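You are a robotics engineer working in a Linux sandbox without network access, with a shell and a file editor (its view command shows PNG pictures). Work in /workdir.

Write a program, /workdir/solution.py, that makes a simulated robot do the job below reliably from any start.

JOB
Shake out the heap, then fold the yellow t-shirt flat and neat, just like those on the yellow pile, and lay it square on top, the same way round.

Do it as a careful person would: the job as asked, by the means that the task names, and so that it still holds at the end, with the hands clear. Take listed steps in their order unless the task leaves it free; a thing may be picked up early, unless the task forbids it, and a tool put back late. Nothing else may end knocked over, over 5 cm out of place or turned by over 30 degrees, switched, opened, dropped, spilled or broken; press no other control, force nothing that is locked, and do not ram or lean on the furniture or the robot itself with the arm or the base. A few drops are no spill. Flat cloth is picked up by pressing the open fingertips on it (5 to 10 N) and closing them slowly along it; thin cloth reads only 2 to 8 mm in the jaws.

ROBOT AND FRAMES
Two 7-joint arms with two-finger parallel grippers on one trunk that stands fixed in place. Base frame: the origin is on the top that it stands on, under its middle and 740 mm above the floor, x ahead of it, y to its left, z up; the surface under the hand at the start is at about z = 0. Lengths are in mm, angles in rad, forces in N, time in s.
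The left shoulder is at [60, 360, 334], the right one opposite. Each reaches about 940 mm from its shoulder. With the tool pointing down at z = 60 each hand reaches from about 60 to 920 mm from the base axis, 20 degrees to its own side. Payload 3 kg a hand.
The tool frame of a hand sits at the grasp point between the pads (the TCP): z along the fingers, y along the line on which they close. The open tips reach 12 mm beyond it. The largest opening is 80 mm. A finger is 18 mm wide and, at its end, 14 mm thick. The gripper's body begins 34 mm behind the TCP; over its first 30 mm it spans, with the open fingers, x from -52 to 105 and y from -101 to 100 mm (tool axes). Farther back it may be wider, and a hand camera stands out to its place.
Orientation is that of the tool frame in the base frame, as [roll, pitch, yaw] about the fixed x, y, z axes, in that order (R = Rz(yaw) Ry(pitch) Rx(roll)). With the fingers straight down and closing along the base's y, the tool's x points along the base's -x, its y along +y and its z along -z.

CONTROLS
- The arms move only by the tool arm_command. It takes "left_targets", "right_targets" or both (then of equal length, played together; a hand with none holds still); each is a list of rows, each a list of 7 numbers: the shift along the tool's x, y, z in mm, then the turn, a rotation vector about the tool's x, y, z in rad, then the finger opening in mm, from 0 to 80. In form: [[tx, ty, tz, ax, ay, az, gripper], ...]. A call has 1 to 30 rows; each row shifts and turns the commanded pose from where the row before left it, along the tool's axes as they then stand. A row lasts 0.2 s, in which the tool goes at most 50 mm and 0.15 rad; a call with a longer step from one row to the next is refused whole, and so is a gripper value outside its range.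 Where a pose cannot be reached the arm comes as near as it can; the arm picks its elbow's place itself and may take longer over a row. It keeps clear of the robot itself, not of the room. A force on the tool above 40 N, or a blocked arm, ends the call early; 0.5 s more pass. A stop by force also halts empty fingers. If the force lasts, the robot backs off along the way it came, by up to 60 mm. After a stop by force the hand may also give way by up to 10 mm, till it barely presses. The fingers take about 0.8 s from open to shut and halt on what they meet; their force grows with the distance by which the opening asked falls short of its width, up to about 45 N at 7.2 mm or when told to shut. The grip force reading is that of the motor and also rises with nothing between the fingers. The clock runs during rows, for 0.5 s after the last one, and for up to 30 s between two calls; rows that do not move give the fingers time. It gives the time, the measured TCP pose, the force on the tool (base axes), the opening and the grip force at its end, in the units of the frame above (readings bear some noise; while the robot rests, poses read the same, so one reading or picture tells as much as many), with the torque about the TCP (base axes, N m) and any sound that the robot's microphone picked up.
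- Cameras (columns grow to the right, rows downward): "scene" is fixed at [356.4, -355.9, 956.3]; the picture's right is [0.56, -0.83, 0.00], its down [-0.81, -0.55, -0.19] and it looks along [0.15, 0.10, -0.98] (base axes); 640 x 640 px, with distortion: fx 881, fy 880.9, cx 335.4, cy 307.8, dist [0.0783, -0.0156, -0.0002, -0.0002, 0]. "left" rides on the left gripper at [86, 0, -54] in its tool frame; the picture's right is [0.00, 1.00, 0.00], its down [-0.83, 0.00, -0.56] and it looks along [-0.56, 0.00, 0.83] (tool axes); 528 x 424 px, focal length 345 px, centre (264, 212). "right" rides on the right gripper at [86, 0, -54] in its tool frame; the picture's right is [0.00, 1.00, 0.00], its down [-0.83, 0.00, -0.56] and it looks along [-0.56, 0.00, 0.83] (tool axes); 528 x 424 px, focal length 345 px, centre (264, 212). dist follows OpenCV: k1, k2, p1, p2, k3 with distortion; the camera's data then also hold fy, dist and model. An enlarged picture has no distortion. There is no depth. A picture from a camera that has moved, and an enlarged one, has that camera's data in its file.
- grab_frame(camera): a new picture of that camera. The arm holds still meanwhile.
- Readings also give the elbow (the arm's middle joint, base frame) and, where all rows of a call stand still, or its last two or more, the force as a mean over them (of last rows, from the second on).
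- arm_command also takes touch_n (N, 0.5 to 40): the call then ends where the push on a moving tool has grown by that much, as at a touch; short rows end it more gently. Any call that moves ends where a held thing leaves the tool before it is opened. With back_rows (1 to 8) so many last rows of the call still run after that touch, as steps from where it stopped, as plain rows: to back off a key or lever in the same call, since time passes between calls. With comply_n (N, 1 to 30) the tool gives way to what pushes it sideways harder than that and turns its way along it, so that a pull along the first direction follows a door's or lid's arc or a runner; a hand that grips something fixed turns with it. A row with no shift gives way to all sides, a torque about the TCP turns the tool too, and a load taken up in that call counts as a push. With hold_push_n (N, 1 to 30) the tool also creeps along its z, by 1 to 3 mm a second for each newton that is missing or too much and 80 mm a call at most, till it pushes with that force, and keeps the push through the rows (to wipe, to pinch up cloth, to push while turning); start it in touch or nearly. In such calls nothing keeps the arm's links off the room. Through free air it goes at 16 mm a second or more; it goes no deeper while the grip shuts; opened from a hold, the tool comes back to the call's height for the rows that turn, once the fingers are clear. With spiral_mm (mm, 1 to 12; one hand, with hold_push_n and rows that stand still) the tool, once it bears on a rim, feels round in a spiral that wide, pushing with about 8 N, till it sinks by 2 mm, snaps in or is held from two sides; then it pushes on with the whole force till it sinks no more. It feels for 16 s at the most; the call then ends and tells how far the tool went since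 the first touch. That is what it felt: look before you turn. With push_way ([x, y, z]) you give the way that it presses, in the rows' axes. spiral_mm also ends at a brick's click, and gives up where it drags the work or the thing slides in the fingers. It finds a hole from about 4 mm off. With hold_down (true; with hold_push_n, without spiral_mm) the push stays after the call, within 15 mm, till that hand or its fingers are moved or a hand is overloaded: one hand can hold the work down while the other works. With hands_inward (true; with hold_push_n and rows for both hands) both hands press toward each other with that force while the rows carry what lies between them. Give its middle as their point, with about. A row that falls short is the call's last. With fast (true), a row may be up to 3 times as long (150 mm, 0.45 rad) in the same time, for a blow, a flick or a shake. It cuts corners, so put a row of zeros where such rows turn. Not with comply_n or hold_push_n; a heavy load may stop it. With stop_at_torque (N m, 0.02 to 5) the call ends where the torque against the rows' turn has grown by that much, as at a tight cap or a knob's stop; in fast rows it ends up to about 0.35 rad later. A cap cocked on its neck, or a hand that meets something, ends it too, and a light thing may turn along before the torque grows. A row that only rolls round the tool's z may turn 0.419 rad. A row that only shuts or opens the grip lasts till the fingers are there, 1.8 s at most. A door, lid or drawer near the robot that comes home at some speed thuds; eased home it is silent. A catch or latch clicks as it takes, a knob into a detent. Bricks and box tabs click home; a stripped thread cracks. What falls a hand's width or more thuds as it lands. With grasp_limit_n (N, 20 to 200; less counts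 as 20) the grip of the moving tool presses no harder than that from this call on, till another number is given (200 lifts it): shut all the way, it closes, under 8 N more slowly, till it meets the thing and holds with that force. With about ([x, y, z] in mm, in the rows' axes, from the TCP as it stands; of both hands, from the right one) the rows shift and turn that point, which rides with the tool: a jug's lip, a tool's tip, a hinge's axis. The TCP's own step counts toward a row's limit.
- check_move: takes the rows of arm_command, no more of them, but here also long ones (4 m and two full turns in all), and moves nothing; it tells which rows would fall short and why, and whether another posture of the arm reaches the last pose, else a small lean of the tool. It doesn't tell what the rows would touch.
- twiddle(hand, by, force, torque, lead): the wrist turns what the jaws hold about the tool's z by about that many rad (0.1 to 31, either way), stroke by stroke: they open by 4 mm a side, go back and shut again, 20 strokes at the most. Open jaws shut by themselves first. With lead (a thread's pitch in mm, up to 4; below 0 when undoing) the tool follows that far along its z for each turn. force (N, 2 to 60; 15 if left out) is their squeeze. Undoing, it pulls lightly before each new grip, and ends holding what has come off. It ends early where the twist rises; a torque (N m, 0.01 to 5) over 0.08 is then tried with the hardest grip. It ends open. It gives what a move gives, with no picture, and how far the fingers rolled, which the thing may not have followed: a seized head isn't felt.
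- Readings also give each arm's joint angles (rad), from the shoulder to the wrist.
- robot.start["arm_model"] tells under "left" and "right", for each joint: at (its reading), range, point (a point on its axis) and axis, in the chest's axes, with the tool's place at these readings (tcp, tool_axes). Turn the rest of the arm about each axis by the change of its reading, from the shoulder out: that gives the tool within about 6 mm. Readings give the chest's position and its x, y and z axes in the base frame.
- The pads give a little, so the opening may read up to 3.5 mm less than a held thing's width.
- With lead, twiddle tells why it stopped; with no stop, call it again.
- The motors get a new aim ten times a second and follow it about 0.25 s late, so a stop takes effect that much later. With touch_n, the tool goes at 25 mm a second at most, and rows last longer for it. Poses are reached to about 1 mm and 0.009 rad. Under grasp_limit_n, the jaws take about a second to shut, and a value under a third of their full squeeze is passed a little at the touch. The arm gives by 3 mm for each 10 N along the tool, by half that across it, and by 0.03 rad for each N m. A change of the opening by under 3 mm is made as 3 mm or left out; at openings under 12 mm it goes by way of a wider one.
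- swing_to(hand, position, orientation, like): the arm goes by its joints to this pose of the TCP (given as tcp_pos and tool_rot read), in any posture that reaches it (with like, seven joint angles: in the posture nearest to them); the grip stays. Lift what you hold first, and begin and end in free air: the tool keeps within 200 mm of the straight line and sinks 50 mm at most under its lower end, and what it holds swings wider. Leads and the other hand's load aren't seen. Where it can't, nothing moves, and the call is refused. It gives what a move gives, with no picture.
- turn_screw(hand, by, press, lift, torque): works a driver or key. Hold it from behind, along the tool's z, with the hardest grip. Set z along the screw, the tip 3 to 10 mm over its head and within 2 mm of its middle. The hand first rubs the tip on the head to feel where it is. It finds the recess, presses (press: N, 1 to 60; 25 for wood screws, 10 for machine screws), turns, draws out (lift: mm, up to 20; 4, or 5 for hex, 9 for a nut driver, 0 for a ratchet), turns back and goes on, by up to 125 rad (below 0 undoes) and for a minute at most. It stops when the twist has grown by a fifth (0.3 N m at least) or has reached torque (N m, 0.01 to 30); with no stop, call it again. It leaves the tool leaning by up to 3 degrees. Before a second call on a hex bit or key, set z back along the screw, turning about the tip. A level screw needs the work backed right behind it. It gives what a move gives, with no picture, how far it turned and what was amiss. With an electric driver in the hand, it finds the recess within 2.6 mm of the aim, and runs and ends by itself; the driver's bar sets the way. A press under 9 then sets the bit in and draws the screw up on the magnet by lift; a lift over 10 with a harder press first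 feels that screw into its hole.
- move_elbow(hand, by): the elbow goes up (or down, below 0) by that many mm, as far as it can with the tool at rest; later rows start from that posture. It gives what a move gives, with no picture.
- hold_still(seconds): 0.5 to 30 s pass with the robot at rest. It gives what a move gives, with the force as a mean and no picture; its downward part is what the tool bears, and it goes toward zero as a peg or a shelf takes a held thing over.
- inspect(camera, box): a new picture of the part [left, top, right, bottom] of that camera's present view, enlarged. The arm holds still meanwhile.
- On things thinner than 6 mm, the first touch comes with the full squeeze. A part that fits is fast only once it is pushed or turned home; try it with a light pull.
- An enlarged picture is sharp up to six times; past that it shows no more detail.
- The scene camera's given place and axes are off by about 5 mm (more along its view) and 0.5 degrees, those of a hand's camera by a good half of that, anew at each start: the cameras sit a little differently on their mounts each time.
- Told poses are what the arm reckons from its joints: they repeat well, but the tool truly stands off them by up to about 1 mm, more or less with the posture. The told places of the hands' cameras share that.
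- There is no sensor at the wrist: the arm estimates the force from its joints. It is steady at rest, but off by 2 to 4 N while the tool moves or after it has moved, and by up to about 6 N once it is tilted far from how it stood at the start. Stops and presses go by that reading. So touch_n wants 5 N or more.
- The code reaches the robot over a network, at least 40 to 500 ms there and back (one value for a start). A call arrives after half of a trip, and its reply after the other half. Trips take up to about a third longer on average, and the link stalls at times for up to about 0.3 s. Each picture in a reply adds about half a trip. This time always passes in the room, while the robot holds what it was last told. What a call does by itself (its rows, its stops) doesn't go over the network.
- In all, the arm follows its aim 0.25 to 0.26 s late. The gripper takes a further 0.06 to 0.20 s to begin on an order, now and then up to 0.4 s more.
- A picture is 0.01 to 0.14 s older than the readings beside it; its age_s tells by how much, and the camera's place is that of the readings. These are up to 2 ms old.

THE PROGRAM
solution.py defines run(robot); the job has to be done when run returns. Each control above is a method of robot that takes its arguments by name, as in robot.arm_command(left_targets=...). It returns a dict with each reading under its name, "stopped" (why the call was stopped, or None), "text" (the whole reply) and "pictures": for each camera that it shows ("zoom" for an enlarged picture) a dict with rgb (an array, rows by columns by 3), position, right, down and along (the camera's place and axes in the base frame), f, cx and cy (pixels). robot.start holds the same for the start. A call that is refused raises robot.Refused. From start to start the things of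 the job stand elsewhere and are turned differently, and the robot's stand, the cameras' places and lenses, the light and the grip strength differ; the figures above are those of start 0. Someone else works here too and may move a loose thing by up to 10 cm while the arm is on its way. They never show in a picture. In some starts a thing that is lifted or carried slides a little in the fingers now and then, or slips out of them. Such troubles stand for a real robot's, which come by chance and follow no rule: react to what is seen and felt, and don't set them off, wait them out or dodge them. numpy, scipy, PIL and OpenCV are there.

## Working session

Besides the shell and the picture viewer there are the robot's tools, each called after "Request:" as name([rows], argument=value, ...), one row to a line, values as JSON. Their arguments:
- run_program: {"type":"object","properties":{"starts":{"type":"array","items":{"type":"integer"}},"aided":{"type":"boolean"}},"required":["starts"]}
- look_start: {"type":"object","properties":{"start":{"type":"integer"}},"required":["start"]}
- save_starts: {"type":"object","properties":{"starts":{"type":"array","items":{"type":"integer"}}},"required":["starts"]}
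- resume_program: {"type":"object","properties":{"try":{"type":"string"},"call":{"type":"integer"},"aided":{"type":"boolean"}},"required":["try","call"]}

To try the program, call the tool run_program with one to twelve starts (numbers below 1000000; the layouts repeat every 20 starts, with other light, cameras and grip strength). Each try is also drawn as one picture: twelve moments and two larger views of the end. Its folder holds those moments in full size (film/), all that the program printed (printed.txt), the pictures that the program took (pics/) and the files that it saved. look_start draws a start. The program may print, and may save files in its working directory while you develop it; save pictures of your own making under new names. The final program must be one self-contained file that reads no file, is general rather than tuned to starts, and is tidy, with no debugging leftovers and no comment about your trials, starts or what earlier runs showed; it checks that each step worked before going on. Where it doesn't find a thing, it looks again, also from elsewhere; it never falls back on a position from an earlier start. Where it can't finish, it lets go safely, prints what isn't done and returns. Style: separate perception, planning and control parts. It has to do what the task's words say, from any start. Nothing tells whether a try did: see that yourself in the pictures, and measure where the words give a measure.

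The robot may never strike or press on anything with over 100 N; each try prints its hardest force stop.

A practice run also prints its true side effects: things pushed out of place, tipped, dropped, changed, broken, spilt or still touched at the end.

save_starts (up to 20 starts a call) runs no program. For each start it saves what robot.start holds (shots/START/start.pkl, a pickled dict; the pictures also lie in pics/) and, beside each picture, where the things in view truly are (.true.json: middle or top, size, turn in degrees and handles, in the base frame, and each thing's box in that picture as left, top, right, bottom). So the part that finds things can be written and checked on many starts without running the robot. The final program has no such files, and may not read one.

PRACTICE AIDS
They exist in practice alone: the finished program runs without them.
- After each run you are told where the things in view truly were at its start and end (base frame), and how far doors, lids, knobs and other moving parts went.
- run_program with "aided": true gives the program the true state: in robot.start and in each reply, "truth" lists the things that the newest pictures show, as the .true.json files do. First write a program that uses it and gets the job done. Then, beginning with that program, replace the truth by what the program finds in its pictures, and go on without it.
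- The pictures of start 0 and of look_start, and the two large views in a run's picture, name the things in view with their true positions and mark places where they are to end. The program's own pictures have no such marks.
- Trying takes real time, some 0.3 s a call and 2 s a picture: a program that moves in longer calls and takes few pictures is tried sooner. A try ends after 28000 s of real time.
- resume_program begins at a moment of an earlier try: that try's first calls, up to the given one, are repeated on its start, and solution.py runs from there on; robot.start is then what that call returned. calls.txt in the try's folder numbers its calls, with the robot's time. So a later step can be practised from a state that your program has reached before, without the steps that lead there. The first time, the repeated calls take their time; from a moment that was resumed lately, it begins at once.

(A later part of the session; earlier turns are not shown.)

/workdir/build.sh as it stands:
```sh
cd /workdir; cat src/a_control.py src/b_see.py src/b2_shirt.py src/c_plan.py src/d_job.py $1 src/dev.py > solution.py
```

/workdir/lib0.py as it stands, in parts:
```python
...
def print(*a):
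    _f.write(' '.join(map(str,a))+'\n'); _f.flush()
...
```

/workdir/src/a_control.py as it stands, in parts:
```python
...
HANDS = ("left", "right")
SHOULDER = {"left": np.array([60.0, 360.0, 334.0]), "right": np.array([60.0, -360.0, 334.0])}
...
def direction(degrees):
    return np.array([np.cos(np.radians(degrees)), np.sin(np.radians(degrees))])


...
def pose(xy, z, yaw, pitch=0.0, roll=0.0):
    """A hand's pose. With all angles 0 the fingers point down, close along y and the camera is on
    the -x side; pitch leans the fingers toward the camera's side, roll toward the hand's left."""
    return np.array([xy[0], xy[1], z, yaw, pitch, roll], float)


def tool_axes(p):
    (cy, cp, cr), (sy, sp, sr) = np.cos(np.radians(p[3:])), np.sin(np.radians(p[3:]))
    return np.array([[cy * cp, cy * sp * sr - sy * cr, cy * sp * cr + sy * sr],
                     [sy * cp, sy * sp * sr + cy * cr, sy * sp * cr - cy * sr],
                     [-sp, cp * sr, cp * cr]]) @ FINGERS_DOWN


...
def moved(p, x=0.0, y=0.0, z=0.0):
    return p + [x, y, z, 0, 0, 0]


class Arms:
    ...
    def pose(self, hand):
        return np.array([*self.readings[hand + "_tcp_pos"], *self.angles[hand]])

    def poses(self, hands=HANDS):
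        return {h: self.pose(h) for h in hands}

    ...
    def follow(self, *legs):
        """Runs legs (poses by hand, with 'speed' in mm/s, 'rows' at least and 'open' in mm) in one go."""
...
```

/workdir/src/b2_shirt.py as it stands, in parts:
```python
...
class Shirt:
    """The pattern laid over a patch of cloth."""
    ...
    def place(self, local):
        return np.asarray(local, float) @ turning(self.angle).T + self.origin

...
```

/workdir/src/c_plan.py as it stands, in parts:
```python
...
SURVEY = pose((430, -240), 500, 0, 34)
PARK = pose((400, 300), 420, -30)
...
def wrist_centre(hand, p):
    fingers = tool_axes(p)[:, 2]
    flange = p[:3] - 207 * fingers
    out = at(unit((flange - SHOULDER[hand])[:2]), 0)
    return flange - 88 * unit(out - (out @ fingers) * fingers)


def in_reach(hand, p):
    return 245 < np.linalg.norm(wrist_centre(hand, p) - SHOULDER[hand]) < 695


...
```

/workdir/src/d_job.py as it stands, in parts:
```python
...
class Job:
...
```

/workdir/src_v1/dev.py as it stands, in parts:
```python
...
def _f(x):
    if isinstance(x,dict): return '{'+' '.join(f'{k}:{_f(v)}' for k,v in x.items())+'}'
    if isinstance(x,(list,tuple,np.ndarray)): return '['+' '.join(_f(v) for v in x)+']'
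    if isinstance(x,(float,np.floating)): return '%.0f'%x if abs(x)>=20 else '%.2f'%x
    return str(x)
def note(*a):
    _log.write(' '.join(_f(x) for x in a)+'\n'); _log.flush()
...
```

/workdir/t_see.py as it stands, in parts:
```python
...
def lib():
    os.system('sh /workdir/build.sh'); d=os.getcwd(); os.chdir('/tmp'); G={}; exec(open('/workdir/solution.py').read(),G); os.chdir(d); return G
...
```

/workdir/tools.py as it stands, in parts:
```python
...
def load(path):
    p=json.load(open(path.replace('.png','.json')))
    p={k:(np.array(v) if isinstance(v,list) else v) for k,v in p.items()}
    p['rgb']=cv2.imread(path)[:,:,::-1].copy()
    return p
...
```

View /workdir/view/a.png

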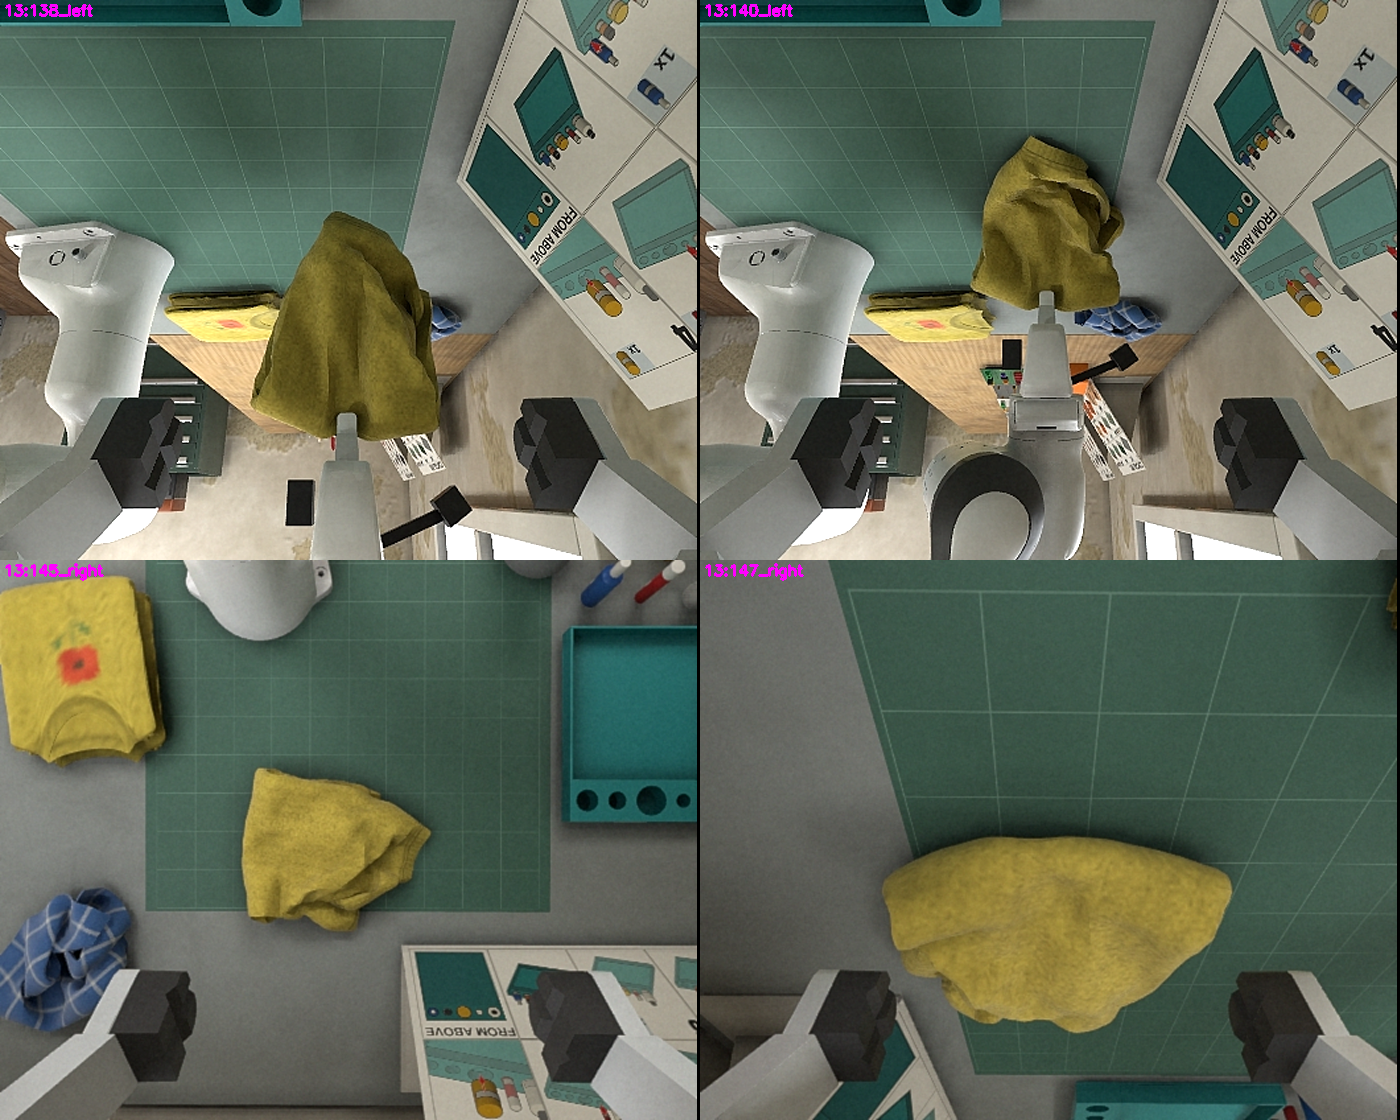

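```bash
cd /workdir; for s in 12 13 15 16 17 19 7 10 14 1; do echo == $s; grep -B2 'SETBACK' runs/009_start$s/log.txt | grep -v '^--\|^look\|^third\|^length' | cut -c1-330; done; cat kin.py | head -80
```

```text
== 12
grips {left:[413 -146 14.30 -196 0.00 0.00] right:[198 -15.59 14.30 -31 0.00 0.00]}
 #38 t=103.7/969  l[418 -120 306] w40.2 F[-1, -2, 1] q3=-1.6 r[200 -15.50 300] w40.2 F[0, 0, 1] q3=1.1  left hand out of reach, approached as far as the arm can: row 8 (row 8: joint 1 at its end (1 is at the shoulder); short by 27.0 mm and 0.157 rad)
SETBACK the left hand fell short
grips {left:[500 -362 17.21 89 40 0.00] right:[401 -422 15.68 29 -10.00 0.00]}
 #87 t=250.2/1763  l[502 -363 191] w40.2 F[-1, 0, -1] q3=-0.0 r[401 -420 99] w39.8 F[0, 0, 0] q3=-1.7  left hand out of reach, approached as far as the arm can: row 10 (row 10: the arm would meet the other arm; short by 90.0 mm and 0.0 rad)
SETBACK the left hand fell short
== 13
grips {left:[465 -35 17.15 -188 30 0.00] right:[198 2.95 14.30 -23 0.00 0.00]}
 #38 t=104.7/1006  l[465 35 322] w39.9 F[-2, -1, 1] q3=-1.2 r[226 -15.10 320] w39.9 F[1, 0, 2] q3=-0.1  left hand out of reach, approached as far as the arm can: row 9 (row 9: the arm would meet the other arm; short by 34.0 mm and 0.244 rad)
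SETBACK the left hand fell short
== 15
grips {left:[487 -37 17.21 -187 40 0.00] right:[191 1.81 14.30 -7.48 0.00 0.00]}
 #22 t=63.5/488  l[481 61 331] w40.0 F[-1, 0, -1] q3=-1.2 r[249 -35 339] w39.8 F[-1, 1, 0] q3=0.9  left hand out of reach, approached as far as the arm can: row 8 (row 8: the arm would meet the other arm; short by 24.0 mm and 0.175 rad)
SETBACK the left hand fell short
 #69 t=223.2/1505  l[256 -167 123] w30.2 F[2, 0, -1] q3=-0.0 r[467 -302 121] w29.8 F[0, 0, -1] q3=1.0 
 #70 t=224.9/1508  l[256 -168 215] w30.2 F[0, -1, -2] q3=-0.0 r[468 -302 300] w29.8 F[0, 1, 0] q3=0.8  left hand out of reach, approached as far as the arm can: row 2 (row 2: the arm would meet the other arm; short by 85.0 mm and 0.0 rad)
SETBACK the left hand fell short
== 16
SETBACK no side
grips {left:[345 -47 14.30 -55 0.00 0.00] right:[560 -431 16.64 -43 -20 0.00]}
 #49 t=133.0/1214  l[349 -40 302] w40.0 F[0, -1, 1] q3=-1.3 r[559 -431 300] w39.8 F[-1, -1, 0] q3=1.3  left hand out of reach, approached as far as the arm can: row 6 (row 6: the arm would meet the other arm; short by 10.0 mm and 0.017 rad)
SETBACK the left hand fell short
== 17
grips {left:[476 -42 17.21 -189 40 0.00] right:[187 6.66 14.30 -24 0.00 0.00]}
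 #23 t=56.4/588  l[474 90 340] w40.1 F[-2, 0, -1] q3=-1.2 r[291 -57 368] w40.1 F[1, 1, 0] q3=0.9 stopped in row 8 (left hand): the arm was blocked (arm near the other arm); the commanded pose is now the meas left hand out of reach, approached as far as the arm can: row 8 (row 8: the arm would meet the other arm; short by 25.0 mm
SETBACK stopped in row 8 (left hand): the arm was blocked (arm near the other arm); the commanded pose is now the measured one
grips {right:[185 8.41 14.30 129 0.00 0.00]}
 #27 t=67.3/599  r[184 8.20 38] w39.9 F[1, 0, 3] q3=0.6 stopped in row 13 (right hand): the force on the tool passed its limit at 40 N (the readings are from after th
SETBACK stopped in row 13 (right hand): the force on the tool passed its limit at 40 N (the readings are from after the stop); t
== 19
grips {left:[387 -97 14.30 -57 0.00 0.00] right:[578 -440 15.68 -57 -10.00 0.00]}
 #30 t=80.0/747  l[392 -78 305] w40.0 F[2, -1, 0] q3=-1.5 r[579 -440 301] w39.6 F[1, 0, -1] q3=1.4  left hand out of reach, approached as far as the arm can: row 6 (row 6: the arm would meet the other arm; short by 21.0 mm and 0.017 rad)
SETBACK the left hand fell short
grips {left:[356 -42 14.30 -50 0.00 0.00] right:[571 -447 16.64 -56 -20 0.00]}
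 #50 t=141.1/1209  l[374 8.20 319] w40.0 F[2, 0, 2] q3=-1.2 r[572 -449 302] w39.8 F[0, 0, -1] q3=1.4  left hand out of reach, approached as far as the arm can: row 6 (row 6: the arm would meet the other arm; short by 57.0 mm and 0.052 rad)
SETBACK the left hand fell short
== 7
grips {left:[504 -180 17.15 -109 30 0.00] right:[338 -429 16.64 56 20 0.00]}
 #30 t=79.5/611  l[505 -168 302] w40.1 F[-1, 0, -1] q3=0.8 r[338 -428 300] w40.1 F[0, -1, 0] q3=0.5  left hand out of reach, approached as far as the arm can: row 6 (row 6: the arm would meet the other arm; short by 12.0 mm and 0.035 rad)
SETBACK the left hand fell short
 #35 t=90.7/652 PUSH r[185 4.10 19.20] w39.4 F[-3, -2, 6] q3=2.5 
 #36 t=93.5/679 PUSH r[184 3.90 13.20] w22.4 F[-2, 1, 1] q3=2.5 stopped in row 1 (right hand): the force on the tool passed its limit at 40 N (the readings are from after the
SETBACK stopped in row 1 (right hand): the force on the tool passed its limit at 40 N (the readings are from after the stop); th
== 10
grips {left:[210 -162 14.30 -37 0.00 0.00] right:[553 -428 16.64 -35 -20 0.00]}
 #22 t=62.9/483  l[287 -82 322] w40.2 F[-2, 0, 0] q3=-1.0 r[538 -390 334] w39.8 F[1, 2, 0] q3=-0.3  left hand out of reach, approached as far as the arm can: row 5 (row 5: the arm would meet the other arm; short by 11.0 mm and 0.0 rad)
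SETBACK the left hand fell short
grips {left:[472 -290 14.30 -131 0.00 0.00] right:[382 -393 14.30 49 0.00 0.00]}
 #72 t=204.8/1417  l[471 -293 117] w40.2 F[0, 0, 0] q3=0.8 r[384 -396 100] w40.2 F[1, -1, 1] q3=-1.6  left hand out of reach, approached as far as the arm can: row 8 (row 8: the arm would meet the other arm; short by 12.0 mm and 0.0 rad)
SETBACK the left hand fell short
== 14
grips {left:[463 -30 16.64 -188 20 0.00] right:[193 7.92 14.30 -23 0.00 0.00]}
 #30 t=90.0/786  l[464 -30 39] w40.1 F[-1, 2, 0] q3=-1.9 r[195 8.20 38] w39.4 F[0, 0, 2] q3=2.1 stopped in row 15 (right hand): the force on the tool passed its limit at 40 N (the readings are from after th
SETBACK stopped in row 15 (right hand): the force on the tool passed its limit at 40 N (the readings are from after the stop); t
 #43 t=121.1/964 PUSH l[265 -51 14.40] w39.8 F[0, 0, 6] q3=-1.9 r[540 -443 16.70] w39.4 F[1, 0, 1] q3=0.6 
 #44 t=122.9/984 PUSH l[264 -52 15.20] w3.7 F[-1, 0, 2] q3=-1.9 r[540 -444 14.50] w3.4 F[0, 1, 2] q3=0.6 stopped in row 2 (right hand): the force on the tool passed its limit at 40 N (the readings are from after the
SETBACK stopped in row 2 (right hand): the force on the tool passed its limit at 40 N (the readings are from after the stop); th
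== 1
grips {left:[485 -71 17.21 -192 40 0.00] right:[194 -10.16 14.30 -11.76 0.00 0.00]}
 #22 t=61.4/526  l[483 88 346] w40.0 F[2, 2, 1] q3=-1.3 r[303 -76 375] w40.0 F[1, -2, 0] q3=0.8 stopped in row 8 (left hand): the arm was blocked (arm near the other arm); the commanded pose is now the meas
SETBACK stopped in row 8 (left hand): the arm was blocked (arm near the other arm); the commanded pose is now the measured one
grips {right:[235 -136 15.68 198 -10.00 0.00]}
 #81 t=235.6/1612  r[236 -136 66] w59.8 F[0, -1, 1] q3=1.3  right hand out of reach, approached as far as the arm can: row 15 (row 15: the arm would meet the robot's body; short by 9.0 mm and 0.035 rad)
SETBACK the right hand fell short
import pickle,numpy as np
from scipy.spatial.transform import Rotation as Rot
from lib0 import tool,Rz,Ry,Rx,DOWN
S=pickle.load(open('/workdir/shots/0/start.pkl','rb'))
def rod(a,t):
    K=np.array([[0,-a[2],a[1]],[a[2],0,-a[0]],[-a[1],a[0],0]])
    return np.eye(3)+np.sin(t)*K+(1-np.cos(t))*K@K
class Arm:
    def __init__(s,h):
        m=S['arm_model'][h]; s.q0=np.array(m['at']); s.lim=np.array(m['range'])
        s.pt=np.array(m['point'])+[0,0,333.8]; s.ax=np.array(m['axis']); s.ax/=np.linalg.norm(s.ax,axis=1)[:,None]
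        s.tcp=np.array(m['tcp'])+[0,0,333.8]; s.R=np.array(m['tool_axes']).T
    def fk(s,q):
        R=np.eye(3);t=np.zeros(3);P=[];A=[]
        for i in range(7):
            P.append(R@s.pt[i]+t);A.append(R@s.ax[i])
            r=rod(s.ax[i],q[i]-s.q0[i]); t=t+R@(s.pt[i]-r@s.pt[i]); R=R@r
        return R@s.tcp+t,R@s.R,np.array(P),np.array(A)
    def ik(s,p,R,q,it=40,rest=None):
        q=np.array(q,float)
        for k in range(it):
            pc,Rc,P,A=s.fk(q)
            e=np.r_[(p-pc)/300,Rot.from_matrix(R@Rc.T).as_rotvec()]
            if np.linalg.norm(e)<1e-3 and k>2: break
            J=np.vstack([np.cross(A,pc-P).T/300,A.T])
            Ji=J.T@np.linalg.inv(J@J.T+1e-3*np.eye(6))
            mid=s.lim.mean(1);half=(s.lim[:,1]-s.lim[:,0])/2
            g=-0.3*((q-mid)/half)**9; g[2]-=0.03*q[2]
            dq=Ji@e+(np.eye(7)-Ji@J)@g*(k<it-10)
            dq*=min(1,0.3/np.abs(dq).max())
            q=np.clip(q+dq,s.lim[:,0],s.lim[:,1])
        return q,np.linalg.norm(e[:3])*300,np.linalg.norm(e[3:])
    def path(s,q,W,verbose=True):
        for p,R in W:
            p=np.array(p,float);p0,R0,_,_=s.fk(q);rv=Rot.from_matrix(R0.T@R).as_rotvec()
            n=int(max(np.linalg.norm(p-p0)/45,np.linalg.norm(rv)/.14))+1;worst=0;mm=9
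            for i in range(1,n+1):
                q,ep,er=s.ik(p0+(p-p0)*i/n,R0@Rot.from_rotvec(rv*i/n).as_matrix(),q,20); worst=max(worst,ep,er*300)
                mm=min(mm,np.minimum(q-s.lim[:,0],s.lim[:,1]-q).min())
            if verbose: print(p,'err %.0f margin %.2f'%(worst,mm),q.round(2),'elbow',s.fk(q)[2][3].round(),'wrist',s.fk(q)[2][4].round())
        return q
L=Arm('left');Rr=Arm('right')
if __name__=='__main__':
    print(L.fk([0.934, -0.972, -0.593, 2.618, 0.145, 1.051, -1.143])[0], '[379.9, 200.2, 449.5]')
    print(Rr.fk([-0.834, -1.115, 1.21, 3.03, 1.157, 1.161, -0.719])[0],'[324.7, -349.4, 167.6]')
    L.path(L.q0,[([420,-50,400],tool(-45)),([315,-345,200],tool(-60)),([315,-345,10],tool(-60)),([340,-200,620],tool(-60,-20)),([340,-200,720],tool(-60,-70))])
    Rr.path(Rr.q0,[([400,-600,400],tool(0)),([400,-450,400],tool(90,-60)),([350,-200,380],tool(90,-90)),([350,-200,720],tool(60,-70)),([350,-200,150],tool(70,-70))])
```

```bash
cd /workdir; cat t_see.py | head -20; cat > t_k.py <<'E'
import numpy as np, kin
from t_see import lib
from scipy.optimize import least_squares
from scipy.spatial.transform import Rotation as Rot
G=lib()
g=G if isinstance(G,dict) else vars(G)
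def solve(arm,p,q3):
    R=g['tool_axes'](p); best=[]
    for k in range(12):
        q0=np.random.uniform(arm.lim[:,0],arm.lim[:,1])
        def f(x):
            q=np.insert(x,2,q3); pc,Rc,_,_=arm.fk(q); return np.r_[(p[:3]-pc)/300,Rot.from_matrix(R@Rc.T).as_rotvec()]
        r=least_squares(f,np.delete(q0,2),bounds=(np.delete(arm.lim[:,0],2),np.delete(arm.lim[:,1],2)))
        if r.cost<1e-6:
            q=np.insert(r.x,2,q3)
            if not any(np.abs(q-b).max()<.05 for b in best): best.append(q); print('  ',q.round(2),'elbow',arm.fk(q)[2][3].round())
print(kin.L.lim.T, kin.Rr.lim.T, kin.L.ax.round(2), kin.Rr.ax.round(2))
P=g['pose']
solve(kin.L,P((349,-40),302,-55),-1.3); print(); solve(kin.Rr,P((559,-431),300,-43),1.3); print()
solve(kin.L,P((505,-168),302,-109),0.8); print(); solve(kin.Rr,P((338,-428),300,56),0.5)
E
python t_k.py
```

```text
import os,sys,numpy as np,cv2,tools
def lib():
    os.system('sh /workdir/build.sh'); d=os.getcwd(); os.chdir('/tmp'); G={}; exec(open('/workdir/solution.py').read(),G); os.chdir(d); return G
if __name__=='__main__':
  G=lib(); ims=[]
  for f in ['runs/003_start1/pics/004_right.png','runs/003_start1/pics/006_right.png','runs/007_start0/pics/057_right.png','runs/006_start2/pics/024_left.png','runs/006_start1/pics/010_right.png','runs/007_start0/pics/041_right.png']:
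    p=tools.load(f); v=G['plan_view'](p,4); m=G['yellow'](v)|G['red'](v); o=v.copy(); o[m]=o[m]//2+[0,0,120]
    for P in G['cloth_patches'](p): cv2.polylines(o,[(P.outline-G['MAP_ORIGIN']).astype('i4')],True,(255,0,0),2)
    ims.append(cv2.resize(o.transpose(1,0,2)[::-1,::-1],None,fx=.6,fy=.6))
  tools.save('view/a.png',np.vstack([np.hstack(ims[:3]),np.hstack(ims[3:])]))
[[-2.86234 -1.72788 -2.86234  0.10472 -2.86234 -0.57596 -3.64774]
 [ 2.86234  1.72788  2.86234  3.03687  2.86234  3.12414  2.07694]] [[-2.86234 -1.72788 -2.86234  0.10472 -2.86234 -0.57596 -3.64774]
 [ 2.86234  1.72788  2.86234  3.03687  2.86234  3.12414  2.07694]] [[ 0.    0.   -1.  ]
 [ 0.56  0.83  0.  ]
 [-0.44  0.3  -0.84]
 [ 0.57  0.82 -0.01]
 [-0.75  0.52  0.4 ]
 [ 0.57  0.82 -0.  ]
 [ 0.    0.    1.  ]] [[ 0.    0.    1.  ]
 [ 0.58  0.81  0.  ]
 [-0.33  0.24  0.91]
 [ 0.56  0.83 -0.01]
 [ 0.64 -0.44 -0.63]
 [ 0.56  0.83  0.  ]
 [ 0.    0.   -1.  ]]
   [ 2.36 -0.56 -1.3   2.26 -0.6   1.12  0.43] elbow [222. 408. 613.]
   [ 2.57 -1.1  -1.3   2.21 -1.03  1.49  0.72] elbow [331. 439. 498.]

   [-1.51 -0.38  1.3   2.25  0.43  1.04  0.29] elbow [ 134. -258.  635.]
   [-1.83 -1.19  1.3   2.17  1.11  1.57 -0.16] elbow [ 210. -104.  471.]

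   [ 0.26  0.61  0.8   1.48 -0.45  1.25 -0.79] elbow [264. 244. 561.]

   [-0.75 -0.95  0.5   2.86  0.43  1.2  -1.59] elbow [ -69. -184.  577.]
```

```bash
cd /workdir; cat > x/elbow.py <<'E'

def run(robot):
    job = Job(robot); arms, plan = job.arms, job.plan
    def show(name, r=None):
        r = r or arms.readings
        note('E', name, 't', r['t'], *[f"{h[0]} {_f(r[h+'_tcp_pos'])} q{np.round(r[h+'_joint angles'],2).tolist()} e{_f(r[h+'_elbow'])}" for h in HANDS])
    def go(name, *legs):
        try: arms.follow(*legs)
        except Setback as e: note('SETBACK', str(e)[:80])
        show(name)
    def up():
        for h in HANDS:
            arms.readings = r = robot.move_elbow(hand=h, by=300); show('up ' + h); note(r['text'][:150].replace('\n', ' | '))
    def swing(h, p, like):
        try:
            arms.readings = robot.swing_to(hand=h, position=p[:3].tolist(), orientation=Rotation.from_matrix(tool_axes(p)).as_euler('xyz').tolist(), like=like)
            arms.angles[h] = p[3:]
        except robot.Refused as e: note('REF', str(e)[:200])
        show('swing ' + h)
    go('lift', dict({h: moved(arms.pose(h), z=max(0, 370 - arms.pose(h)[2])) for h in HANDS}, speed=500))
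    for k in range(1, 5):
        go('park%d' % k, dict(left=arms.pose('left') + (PARK - arms.pose('left')) / (5 - k), right=arms.pose('right') + (SURVEY - arms.pose('right')) / (5 - k), speed=600))
    go('still', dict(left=PARK, right=SURVEY, rows=10))
    up()
    go('still', dict(left=PARK, right=SURVEY, rows=10))
    go('hang', dict(right=pose((340, -130), 640, 35, -10), speed=500))
    go('cone', dict(right=pose((260, -30), 530, 35), speed=500))
    go('cone', dict(right=pose((560, -430), 140, 0), speed=500))
    go('survey', dict(right=SURVEY, speed=500))
    swing('right', SURVEY, [0.3, -0.2, 0, 2.0, 0, 1.2, 0])
    swing('left', PARK, [0.2, -0.5, 0, 2.3, 0, 1.2, 0])
    L = Shirt(None, (410, -375), 125)
    def pair(a, b, z, yl=-55, yr=-55): return dict(left=pose(L.place(a), z, yl), right=pose(L.place(b), z, yr), speed=400)
    go('over', pair((370, -91), (15, -91), 300))
    go('down', pair((370, -91), (15, -91), 120))
    go('top', pair((370, -100), (15, -100), 520))
    go('start', pair((350, -300), (15, -165), 380))
    go('end', pair((370, 91), (15, 91), 120))
    go('up', pair((370, 91), (15, 91), 300))
    go('survey', dict(left=PARK, right=SURVEY, speed=500))
    up()
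    go('hem', pair((15, -75), (15, 75), 300, -145, 35))
    go('hem', pair((15, -75), (15, 75), 120, -145, 35))
    go('hem', pair((200, -75), (200, 75), 220, -145, 35))
    go('hem', pair((370, -75), (370, 75), 120, -145, 35))
    go('hem', pair((370, -75), (370, 75), 300, -145, 35))
    c = robot.check_move(left_targets=[[0, 0, 100, 0, 0, 0, 80], [140, 0, 0, 0, 0, 0, 80], [-140, 0, 0, 0, 0, 0, 80]], right_targets=[[0, 0, 100, 0, 0, 0, 80], [0, 0, 0, 0, 0, 0, 80], [0, 0, 0, 0, 0, 0, 80]])
    note({k: str(v)[:600] for k, v in c.items()})
    c = robot.check_move(left_targets=[[0, 0, 100, 0, 0, 0, 80], [-140, 0, 0, 0, 0, 0, 80]], right_targets=[[0, 0, 100, 0, 0, 0, 80], [0, 0, 0, 0, 0, 0, 80]])
    note({k: str(v)[:600] for k, v in c.items()})
E
sh build.sh x/elbow.py
```

```text
(no output)
```

Request:
run_program(starts=[0], aided=true)

```text
start 0: the program ran to its end; ended at 55 s after 31 calls; force stops 0; side effects: none; picture: runs/013_start0/film.png
truly, at the start (base frame, mm): yellow t-shirt middle [333.0, -354.0, 35.0], its own corners (two of the hem, then the upper outer ends) [[377.0, -362.0, 1.0], [327.0, -382.0, 2.0], [218.0, -364.0, 1.0], [373.0, -297.0, 1.0]], the middle of its top edge [304.0, -354.0, 56.0], 18% lying open; caddy leaflet middle [624.0, 35.0, 133.0], turned -90.0 degrees; checked cloth middle [545.0, -604.0, 18.0], its own corners [[558.0, -573.0, 1.0], [454.0, -569.0, 37.0], [487.0, -541.0, 25.0], [600.0, -737.0, 6.0]], 30% lying open
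truly, at the end (base frame, mm): yellow t-shirt middle [333.0, -354.0, 35.0], its own corners (two of the hem, then the upper outer ends) [[377.0, -362.0, 1.0], [327.0, -382.0, 2.0], [218.0, -364.0, 1.0], [373.0, -297.0, 1.0]], the middle of its top edge [304.0, -354.0, 56.0], 18% lying open; folded yellow t-shirt middle [192.0, -587.0, 31.0], turned -97.0 degrees; folded yellow t-shirt middle [201.0, -590.0, 10.0], turned -99.0 degrees; caddy leaflet middle [624.0, 35.0, 133.0], turned -90.0 degrees; checked cloth middle [545.0, -604.0, 18.0], its own corners [[558.0, -573.0, 1.0], [454.0, -569.0, 37.0], [487.0, -541.0, 25.0], [600.0, -737.0, 6.0]], 30% lying open
```

```bash
cd /workdir; grep -v '^ #' runs/013_start0/log.txt | cut -c1-900 | sed 's/, /,/g'; grep 'out of reach' runs/013_start0/log.txt | cut -c1-330
```

```text
E lift t 1.40 l [645 -43 370] q[0.59,0.53,0.02,1.23,-0.01,1.39,0.61] e[250 230 566] r [381 -573 370] q[-0.61,-0.53,0.02,2.5,0.01,1.18,-0.6] e[-12.00 -308 648]
E park1 t 2.80 l [584 43 382] q[0.53,0.17,0.02,1.72,-0.0,1.25,0.42] e[175 291 632] r [393 -490 403] q[-0.54,-0.56,0.16,2.4,0.02,1.42,-0.41] e[-17.00 -299 646]
E park2 t 4.00 l [522 128 395] q[0.48,-0.13,-0.01,2.06,-0.0,1.21,0.2] e[95 343 658] r [406 -406 434] q[-0.49,-0.49,0.3,2.24,0.08,1.67,-0.25] e[1.00 -300 650]
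E park3 t 5.10 l [462 214 407] q[0.44,-0.41,-0.08,2.3,-0.03,1.25,-0.02] e[15.10 387 656] r [418 -324 468] q[-0.44,-0.36,0.43,2.02,0.12,1.9,-0.06] e[36 -311 656]
E park4 t 6.30 l [400 299 420] q[0.42,-0.7,-0.19,2.47,-0.12,1.36,-0.23] e[-62 431 629] r [430 -240 499] q[-0.39,-0.17,0.56,1.77,0.19,2.1,0.18] e[91 -325 657]
E still t 9.10 l [401 300 420] q[0.42,-0.69,-0.19,2.47,-0.12,1.36,-0.23] e[-61 431 629] r [431 -240 500] q[-0.39,-0.17,0.56,1.76,0.19,2.1,0.18] e[92 -326 657]
E up left t 10.10 l [401 300 420] q[0.42,-0.69,-0.19,2.47,-0.12,1.36,-0.23] e[-61 431 629] r [431 -240 500] q[-0.39,-0.17,0.56,1.76,0.19,2.1,0.18] e[92 -326 657]
t: 10.1 | left_tcp_pos: [400.6,299.9,419.6] | left_tool_rot: [-3.138,-0.002,2.614] | left_ft_force: [1.1,0.0,-0.2] | left_wrist_torque: [0.09,0.23,-0.
E up right t 11.20 l [401 300 420] q[0.42,-0.69,-0.19,2.47,-0.12,1.36,-0.23] e[-61 431 629] r [431 -240 500] q[-0.39,-0.17,0.56,1.76,0.19,2.1,0.18] e[92 -326 657]
t: 11.2 | left_tcp_pos: [400.6,299.9,419.6] | left_tool_rot: [-3.138,-0.002,2.614] | left_ft_force: [1.0,0.3,-0.4] | left_wrist_torque: [0.06,0.22,-0.
E still t 14.00 l [400 301 420] q[0.42,-0.7,-0.19,2.47,-0.12,1.36,-0.23] e[-62 431 629] r [431 -240 500] q[-0.39,-0.17,0.56,1.76,0.19,2.1,0.18] e[92 -326 657]
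E hang t 15.70 l [400 301 419] q[0.42,-0.7,-0.19,2.47,-0.12,1.36,-0.23] e[-62 431 629] r [340 -130 642] q[-0.15,-0.71,0.45,1.86,0.36,1.76,-0.29] e[-82 -302 622]
E cone t 17.10 l [400 301 420] q[0.42,-0.7,-0.19,2.47,-0.12,1.36,-0.23] e[-62 431 628] r [260 -30 529] q[-0.1,-0.8,0.7,2.05,0.48,1.74,-0.09] e[-116 -288 599]
E cone t 19.20 l [399 301 420] q[0.41,-0.7,-0.19,2.47,-0.12,1.36,-0.23] e[-63 431 628] r [560 -430 140] q[-0.76,0.24,0.6,2.38,-0.25,0.58,0.03] e[195 -424 624]
E survey t 21 l [399 301 420] q[0.41,-0.7,-0.19,2.47,-0.12,1.36,-0.23] e[-62 431 628] r [431 -240 501] q[-0.65,-0.21,0.78,1.76,0.22,2.11,0.14] e[89 -309 655]
E swing right t 24 l [399 301 420] q[0.41,-0.7,-0.19,2.47,-0.12,1.36,-0.23] e[-63 431 628] r [430 -240 500] q[0.67,-0.15,-0.4,1.77,0.12,2.08,0.32] e[101 -368 658]
E swing left t 25 l [400 300 420] q[0.42,-0.7,-0.19,2.47,-0.12,1.36,-0.23] e[-62 431 629] r [430 -240 500] q[0.67,-0.15,-0.4,1.77,0.12,2.08,0.32] e[101 -369 658]
E over t 27 l [272 -19.70 300] q[0.76,-0.31,0.29,2.48,0.1,0.97,0.02] e[28 358 659] r [475 -310 300] q[0.39,-0.36,-0.26,2.53,-0.11,0.97,1.16] e[33 -394 658]
E down t 29 l [272 -20 121] q[0.72,0.1,0.33,2.61,-0.07,0.44,0.16] e[124 269 641] r [477 -312 119] q[0.4,0.06,-0.27,2.66,0.04,0.42,1.04] e[160 -342 644]
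E top t 30 l [280 -13.80 519] q[0.74,-0.4,0.24,1.99,0.09,1.53,-0.0] e[10.90 379 656] r [483 -305 520] q[0.44,-0.42,-0.24,2.0,-0.1,1.54,1.18] e[19.20 -401 655]
E start t 32 l [455 84 379] q[0.59,-0.23,0.02,2.2,0.01,1.18,-0.36] e[66 354 661] r [536 -268 380] q[0.44,-0.22,-0.23,2.19,-0.06,1.18,1.19] e[75 -374 660]
E end t 37 l [123 -124 121] q[0.96,0.23,0.45,2.44,-0.21,0.51,0.63] e[113 221 625] r [328 -414 120] q[-1.18,-0.87,1.4,3.01,1.29,0.9,-0.05] e[48 -115 549]
SETBACK the left hand fell short
E up t 38 l [124 -124 149] q[0.94,0.16,0.49,2.44,-0.14,0.57,0.58] e[100 239 635] r [328 -414 180] q[-1.02,-1.0,1.1,3.01,1.03,1.06,0.07] e[-5.00 -112 536]
E survey t 41 l [399 300 420] q[0.47,-0.7,-0.23,2.47,-0.15,1.36,-0.2] e[-59 442 627] r [429 -240 500] q[-1.11,-0.39,1.1,1.75,0.32,2.17,-0.04] e[88 -252 641]
E up left t 42 l [399 300 420] q[0.47,-0.71,-0.23,2.47,-0.15,1.36,-0.2] e[-59 442 627] r [429 -241 500] q[-1.11,-0.39,1.1,1.74,0.32,2.17,-0.04] e[88 -252 641]
t: 42.2 | left_tcp_pos: [399.4,300.2,420.0] | left_tool_rot: [-3.14,-0.002,2.618] | left_ft_force: [0.3,-0.3,0.0] | left_wrist_torque: [0.01,0.06,-0.0
E up right t 44 l [399 300 420] q[0.47,-0.7,-0.23,2.47,-0.15,1.36,-0.2] e[-59 442 627] r [428 -241 500] q[-0.62,-0.2,0.76,1.76,0.22,2.12,0.14] e[90 -312 656]
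t: 43.9 | left_tcp_pos: [399.4,300.2,420.0] | left_tool_rot: [-3.14,-0.002,2.618] | left_ft_force: [0.5,-0.3,0.1] | left_wrist_torque: [0.03,0.08,-0.0
SETBACK the left hand fell short
E hem t 48 l [454 -243 315] q[0.42,0.75,0.87,1.27,-0.56,1.37,-1.02] e[266 199 530] r [342 -406 300] q[-0.39,-0.87,0.23,2.88,0.19,1.13,-0.94] e[-108 -270 599]
SETBACK the left hand fell short
E hem t 51 l [460 -285 209] q[0.54,0.97,0.8,1.14,-0.66,1.27,-1.13] e[281 158 465] r [339 -406 180] q[0.4,-0.7,-0.76,3.03,-0.68,0.78,-0.31] e[-62 -474 615]
SETBACK the left hand fell short
E hem t 53 l [426 -246 212] q[0.39,0.81,0.86,1.48,-0.65,1.16,-1.08] e[281 200 514] r [323 -382 187] q[0.73,-1.11,-1.09,3.03,-1.04,1.16,0.02] e[-88 -592 510]
SETBACK the left hand fell short
E hem t 54 l [392 -202 194] q[0.27,0.69,0.91,1.76,-0.64,1.02,-1.05] e[274 234 547] r [323 -382 187] q[0.73,-1.1,-1.09,3.03,-1.04,1.16,0.02] e[-88 -592 510]
SETBACK the left hand fell short
E hem t 55 l [366 -168 216] q[0.14,0.55,1.0,1.93,-0.56,0.97,-1.08] e[250 263 581] r [323 -382 187] q[0.73,-1.1,-1.09,3.03,-1.04,1.16,0.02] e[-88 -592 510]
{stopped:None text:right hand would fall short: row 1,2,3 (row 1: the arm would meet the robot's body; short by 99.0 mm and 0.0 rad; another posture of the arm reaches the last pose) right hand would fall short:row 1,2,3 (row 1: the arm would meet the robot's body; short by 99.0 mm and 0.0 rad; another posture of the arm reaches the last pose) truth:[{'name': 'yellow t-shirt','centre': [333.0,-354.0,35.0],'corners': [[214.0,-361.0,11.0],[305.0,-461.0,2.0],[426.0,-356.0,7.0],[342.0,-251.0,7.0]],'top_z': 117.0,'own_corners': [[377.0,-362.0,1.0],[327.0,-382.0,2.0],[218.0,-364.0,1.0],[373.0,-297.0,1.0]],'lies_open': 0.18,'neck': [304.0,-354.0,56.0]},{'name': 'caddy leaflet','centre': [624.0,35.0,133.0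],'size': [420.0,193.0,265.0],'yaw': -90.0,'tilt': 0,'foot_top_z': [0.0,265.0]},{'name': 'checked cloth','centre': [545.0,-604.0,18.0],'corner
{stopped:None text:left hand would fall short: row 2 (row 2: the arm would meet the other arm; short by 9.0 mm and 0.0 rad; no clear posture reaches the last pose from here; it does with the tool turned by [-0.035,-0.262,0.0] rad about the base axes)
right hand would fall short: row 1,2 (row 1: the arm would meet the robot's body; short by 99.0 mm and 0.0 rad; another posture of the arm reaches the last pose) left hand would fall short:row 2 (row 2: the arm would meet the other arm; short by 9.0 mm and 0.0 rad; no clear posture reaches the last pose from here; it does with the tool turned by [-0.035,-0.262,0.0] rad about the base axes) right hand would fall short:row 1,2 (row 1: the arm would meet the robot's body; short by 99.0 mm and 0.0 rad; another posture of the arm reaches the last pose) truth:[{'name': 'yellow t-shirt','centre': [333.0,-354.0,35.0],'corners': [[214.0,-361.0,11.0],[305.0,-461.0,2.0],[426.0,-356.0,7.0],[342.0,-251.0,7.0]],'top_z': 117.0,'own_corners': [[377.0,-362.0,1.0],[327.0,-382.0,2.0],[218.0,-364.0,1.0],[373.0,-297.0,1.0]],'lies_open': 0.18,'neck': [304.0,-354.0,56.0]},{
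 #7 t=10.1/12  l[401 300 420] w80.0 F[1, 0, 0] q3=-0.2 r[431 -240 500] w80.0 F[1, -1, -1] q3=0.6  left hand out of reach, approached as far as the arm can: row 1
 #8 t=11.2/14  l[401 300 420] w80.0 F[1, 0, 0] q3=-0.2 r[431 -240 500] w80.0 F[2, -1, -1] q3=0.6  right hand out of reach, approached as far as the arm can: row 1
 #21 t=38.4/52  l[124 -124 149] w80.0 F[0, 0, 0] q3=0.5 r[328 -414 180] w80.0 F[2, -1, -1] q3=1.1  left hand out of reach, approached as far as the arm can: row 1 (row 1: the arm would meet the other arm; short by 31.0 mm and 0.0 rad)
 #23 t=42.2/56  l[399 300 420] w80.0 F[0, 0, 0] q3=-0.2 r[429 -241 500] w80.0 F[1, -1, -1] q3=1.1  left hand out of reach, approached as far as the arm can: row 1
 #24 t=43.9/58  l[399 300 420] w80.0 F[0, 0, 0] q3=-0.2 r[428 -241 500] w80.0 F[0, -1, 0] q3=0.8  right hand out of reach, approached as far as the arm can: row 1
 #25 t=48.4/64  l[454 -243 315] w80.0 F[1, -1, 1] q3=0.9 r[342 -406 300] w80.0 F[2, 0, -2] q3=0.2  left hand out of reach, approached as far as the arm can: row 8 (row 8: the arm would meet the other arm; short by 79.0 mm and 0.244 rad)
 #26 t=51.4/68  l[460 -285 209] w80.0 F[1, 0, 0] q3=0.8 r[339 -406 180] w80.0 F[1, 0, 0] q3=-0.8  left hand out of reach, approached as far as the arm can: row 2 (row 2: the arm would meet the other arm; short by 25.0 mm and 0.035 rad)
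 #27 t=52.7/70  l[426 -246 212] w80.0 F[1, 0, 0] q3=0.9 r[323 -382 187] w80.0 F[2, -1, -1] q3=-1.1  right hand out of reach, approached as far as the arm can: row 1 (row 1: the arm would meet the robot's body; short by 33.0 mm and 0.0 rad)
 #28 t=53.7/71  l[392 -202 194] w80.0 F[0, 0, 0] q3=0.9 r[323 -382 187] w80.0 F[2, -1, -1] q3=-1.1  right hand out of reach, approached as far as the arm can: row 1 (row 1: the arm would meet the robot's body; short by 66.0 mm and 0.0 rad)
 #29 t=54.8/72  l[366 -168 216] w80.0 F[2, 1, 0] q3=1.0 r[323 -382 187] w80.0 F[2, -1, -1] q3=-1.1  right hand out of reach, approached as far as the arm can: row 1 (row 1: the arm would meet the robot's body; short by 69.0 mm and 0.0 rad)
```

```bash
cd /workdir; cat > x/probe.py <<'E'

def run(robot):
    import re, pickle
    job = Job(robot); arms, plan = job.arms, job.plan
    arms.follow(dict({h: moved(arms.pose(h), z=max(0, 370 - arms.pose(h)[2])) for h in HANDS}, speed=500))
    arms.follow(dict(left=pose((480, 150), 380, -50), right=pose((480, -330), 380, 20), speed=400))
    r = arms.readings
    rng = np.random.default_rng(int(abs(robot.start['left_tcp_pos'][0]) * 1000))
    def rows(ps):
        out = []
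        for a, b in zip(ps, ps[1:]):
            A = tool_axes(a)
            out.append([*(A.T @ (b[:3] - a[:3])).tolist(), *Rotation.from_matrix(A.T @ tool_axes(b)).as_rotvec().tolist(), 40])
        return out
    data = []; t0 = _t.time()
    while _t.time() - t0 < 420:
        bear, rad, phi = rng.uniform(-10, 70), rng.uniform(280, 480), rng.uniform(15, 110)
        xy = SHOULDER['right'][:2] + rad * direction(bear); z = rng.uniform(20, 250)
        par = rng.random() < .6
        R = pose(xy, z, phi + rng.normal(0, 25) if par else rng.uniform(-90, 150), *rng.uniform(-30, 30, 2))
        L = pose(xy, z, phi - 180 + rng.normal(0, 25) if par else rng.uniform(-180, 40), *rng.uniform(-30, 30, 2))
        ds = np.arange(330, 69, -10.)
        Ls = [moved(L, *(d * direction(phi))) for d in ds]
        if not (np.linalg.norm(wrist_centre('right', R) - SHOULDER['right']) > 290 and all(in_reach('left', p) for p in Ls)): continue
        l0, r0 = arms.pose('left'), arms.pose('right')
        try:
            c = robot._r.check_move(left_targets=rows([l0, (l0 + Ls[0]) / 2] + Ls), right_targets=rows([r0, (r0 + R) / 2] + [R] * len(Ls)))
        except robot.Refused as e:
            note('REF', str(e)[:100]); continue
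        data.append((R, L, phi, c['text']))
    pickle.dump((r['left_joint angles'], r['right_joint angles'], arms.poses(), data), open('probe.pkl', 'wb'))
    note(len(data))
E
sh build.sh x/probe.py
```

```text
(no output)
```

Request:
run_program(starts=[0,1,2,3], aided=true)

```text
start 0: the program ran to its end; ended at 82 s after 284 calls; force stops 0; side effects: none; picture: runs/014_start0/film.png
truly, at the start (base frame, mm): yellow t-shirt middle [333.0, -354.0, 35.0], its own corners (two of the hem, then the upper outer ends) [[377.0, -362.0, 1.0], [327.0, -382.0, 2.0], [218.0, -364.0, 1.0], [373.0, -297.0, 1.0]], the middle of its top edge [304.0, -354.0, 56.0], 18% lying open; caddy leaflet middle [624.0, 35.0, 133.0], turned -90.0 degrees; checked cloth middle [545.0, -604.0, 18.0], its own corners [[558.0, -573.0, 1.0], [454.0, -569.0, 37.0], [487.0, -541.0, 25.0], [600.0, -737.0, 6.0]], 30% lying open
truly, at the end (base frame, mm): yellow t-shirt middle [333.0, -354.0, 35.0], its own corners (two of the hem, then the upper outer ends) [[377.0, -362.0, 1.0], [327.0, -382.0, 2.0], [218.0, -364.0, 1.0], [373.0, -297.0, 1.0]], the middle of its top edge [304.0, -354.0, 56.0], 18% lying open; caddy leaflet middle [624.0, 35.0, 133.0], turned -90.0 degrees; teal caddy middle [245.0, 135.0, 13.0], turned -90.0 degrees

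start 1: the program ran to its end; ended at 28 s after 305 calls; force stops 0; side effects: none; picture: runs/014_start1/film.png
truly, at the start (base frame, mm): yellow t-shirt middle [307.0, -355.0, 35.0], its own corners (two of the hem, then the upper outer ends) [[263.0, -348.0, 1.0], [313.0, -328.0, 2.0], [423.0, -345.0, 1.0], [268.0, -413.0, 1.0]], the middle of its top edge [337.0, -355.0, 56.0], 18% lying open; caddy leaflet middle [624.0, 35.0, 133.0], turned -90.0 degrees; checked cloth middle [545.0, -604.0, 18.0], its own corners [[558.0, -573.0, 1.0], [454.0, -569.0, 37.0], [487.0, -541.0, 25.0], [600.0, -737.0, 6.0]], 30% lying open; folded yellow t-shirt middle [241.0, -606.0, 31.0], turned -86.0 degrees; folded yellow t-shirt middle [254.0, -600.0, 10.0], turned -89.0 degrees
truly, at the end (base frame, mm): yellow t-shirt middle [307.0, -355.0, 35.0], its own corners (two of the hem, then the upper outer ends) [[263.0, -348.0, 1.0], [313.0, -328.0, 2.0], [423.0, -345.0, 1.0], [268.0, -413.0, 1.0]], the middle of its top edge [337.0, -355.0, 56.0], 18% lying open; caddy leaflet middle [624.0, 35.0, 133.0], turned -90.0 degrees; teal caddy middle [245.0, 135.0, 13.0], turned -90.0 degrees

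start 2: the program ran to its end; ended at 68 s after 277 calls; force stops 0; side effects: none; picture: runs/014_start2/film.png
truly, at the start (base frame, mm): yellow t-shirt middle [311.0, -352.0, 32.0], its own corners (two of the hem, then the upper outer ends) [[316.0, -431.0, 1.0], [307.0, -359.0, 1.0], [409.0, -302.0, 1.0], [234.0, -407.0, 1.0]], the middle of its top edge [333.0, -268.0, 5.0], 20% lying open; caddy leaflet middle [624.0, 35.0, 133.0], turned -90.0 degrees; folded yellow t-shirt middle [252.0, -580.0, 31.0], turned -83.0 degrees; folded yellow t-shirt middle [264.0, -570.0, 10.0], turned -86.0 degrees
truly, at the end (base frame, mm): yellow t-shirt middle [311.0, -352.0, 32.0], its own corners (two of the hem, then the upper outer ends) [[316.0, -431.0, 1.0], [307.0, -359.0, 1.0], [409.0, -302.0, 1.0], [234.0, -407.0, 1.0]], the middle of its top edge [333.0, -268.0, 5.0], 20% lying open; caddy leaflet middle [624.0, 35.0, 133.0], turned -90.0 degrees; teal caddy middle [245.0, 135.0, 13.0], turned -90.0 degrees

start 3: the program ran to its end; ended at 36 s after 304 calls; force stops 0; side effects: none; picture: runs/014_start3/film.png
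truly, at the start (base frame, mm): yellow t-shirt middle [329.0, -358.0, 32.0], its own corners (two of the hem, then the upper outer ends) [[325.0, -279.0, 1.0], [334.0, -351.0, 1.0], [231.0, -407.0, 1.0], [406.0, -303.0, 1.0]], the middle of its top edge [307.0, -442.0, 5.0], 20% lying open; caddy leaflet middle [624.0, 35.0, 133.0], turned -90.0 degrees; folded yellow t-shirt middle [220.0, -592.0, 31.0], turned -90.0 degrees; folded yellow t-shirt middle [230.0, -589.0, 10.0], turned -92.0 degrees; checked cloth middle [545.0, -604.0, 18.0], its own corners [[558.0, -573.0, 1.0], [454.0, -569.0, 37.0], [487.0, -541.0, 25.0], [600.0, -737.0, 6.0]], 30% lying open
truly, at the end (base frame, mm): yellow t-shirt middle [329.0, -358.0, 32.0], its own corners (two of the hem, then the upper outer ends) [[325.0, -279.0, 1.0], [334.0, -351.0, 1.0], [231.0, -407.0, 1.0], [406.0, -303.0, 1.0]], the middle of its top edge [307.0, -442.0, 5.0], 20% lying open; caddy leaflet middle [624.0, 35.0, 133.0], turned -90.0 degrees
```

```bash
cd /workdir; tail -qn2 runs/014_start*/log.txt | cut -c1-200; python - <<'E'
import pickle
d=pickle.load(open('runs/014_start0/probe.pkl','rb'))
for R,L,phi,t in d[3][:12]: print(R.round(),L[3:].round(),round(phi),t.split('\n')[0][:230])
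E
```

```text
 #2 t=3.2/3  l[480 150 380] w80.0 F[1, 0, 1] q3=0.0 r[480 -329 380] w80.0 F[2, -2, -2] q3=0.4 
282
 #2 t=2.9/3  l[479 149 380] w80.0 F[1, -2, 4] q3=-0.0 r[480 -330 379] w80.0 F[1, -1, 0] q3=0.2 
303
 #2 t=2.6/2  l[479 151 380] w80.2 F[-2, 0, -1] q3=0.0 r[480 -330 380] w80.2 F[0, 0, 0] q3=-0.2 
275
 #2 t=2.4/2  l[479 150 380] w80.0 F[0, 0, -1] q3=-0.0 r[481 -329 380] w80.0 F[1, 2, 1] q3=-0.2 
302
[ 450. -370.   23.  149.   -7.    0.] [-117.   14.   18.] 90 left hand would fall short: row 18, 19, 20, 21, 22, 23, 24, 25, 26, 27, 28 (row 18: the arm would meet the other arm; short by 10.0 mm and 0.0 rad; another posture of the arm reaches the last pose)
[ 422. -385.  197.   97.   24.   25.] [-53. -14.  -3.] 108 left hand would fall short: row 17, 18, 19, 20, 21, 22, 23, 24, 25, 26, 27, 28 (row 17: the arm would meet the other arm; short by 6.0 mm and 0.0 rad; another posture of the arm reaches the last pose)
[ 481. -249.   52.   46.    0.   19.] [-154.    0.   24.] 56 every row is in reach
[329. -56.  35.  95.  16.   3.] [-109.   14.   20.] 66 left hand would fall short: row 17, 18, 19, 20, 21, 22, 23, 24, 25, 26, 27, 28 (row 17: the arm would meet the other arm; short by 10.0 mm and 0.0 rad; another posture of the arm reaches the last pose)
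[277. -15.  87.  12. -22. -13.] [29. 30. 24.] 35 every row is in reach
[405. -90. 223.  43.  10.  21.] [-169.   17.   16.] 43 left hand would fall short: row 26, 27, 28 (row 26: the arm would meet the other arm; short by 12.0 mm and 0.0 rad; another posture of the arm reaches the last pose)
[ 496. -340.   77.  129.   21.   25.] [-78. -27.  24.] 84 left hand would fall short: row 23, 24, 25, 26, 27, 28 (row 23: the arm would meet the other arm; short by 6.0 mm and 0.0 rad; another posture of the arm reaches the last pose)
[ 474. -344.  214.  108.  -19.   -7.] [-96.   0.  29.] 64 left hand would fall short: row 23, 24, 25, 26, 27, 28 (row 23: the arm would meet the other arm; short by 10.0 mm and 0.0 rad; no clear posture reaches the last pose from here; it does with the tool turned by [0.14, -0.209, 0.087
[ 272. -110.  176.  -34.   11.  -15.] [-25.  29.   3.] 42 left hand would fall short: row 22, 25, 26, 27, 28 (row 22: the arm would meet the other arm; short by 10.0 mm and 0.0 rad; another posture of the arm reaches the last pose)
[ 440. -239.  114.  109.  -13.   -5.] [-29.  -0. -23.] 83 every row is in reach
[ 435. -108.   91.    8.  -13.    3.] [-52.  -4.   4.] 22 every row is in reach
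[ 371. -104.  167.   75.   10.   20.] [-90.  14. -22.] 87 left hand would fall short: row 20, 21, 22, 23, 24, 25, 26, 27, 28 (row 20: the arm would meet the other arm; short by 8.0 mm and 0.0 rad; another posture of the arm reaches the last pose)
```

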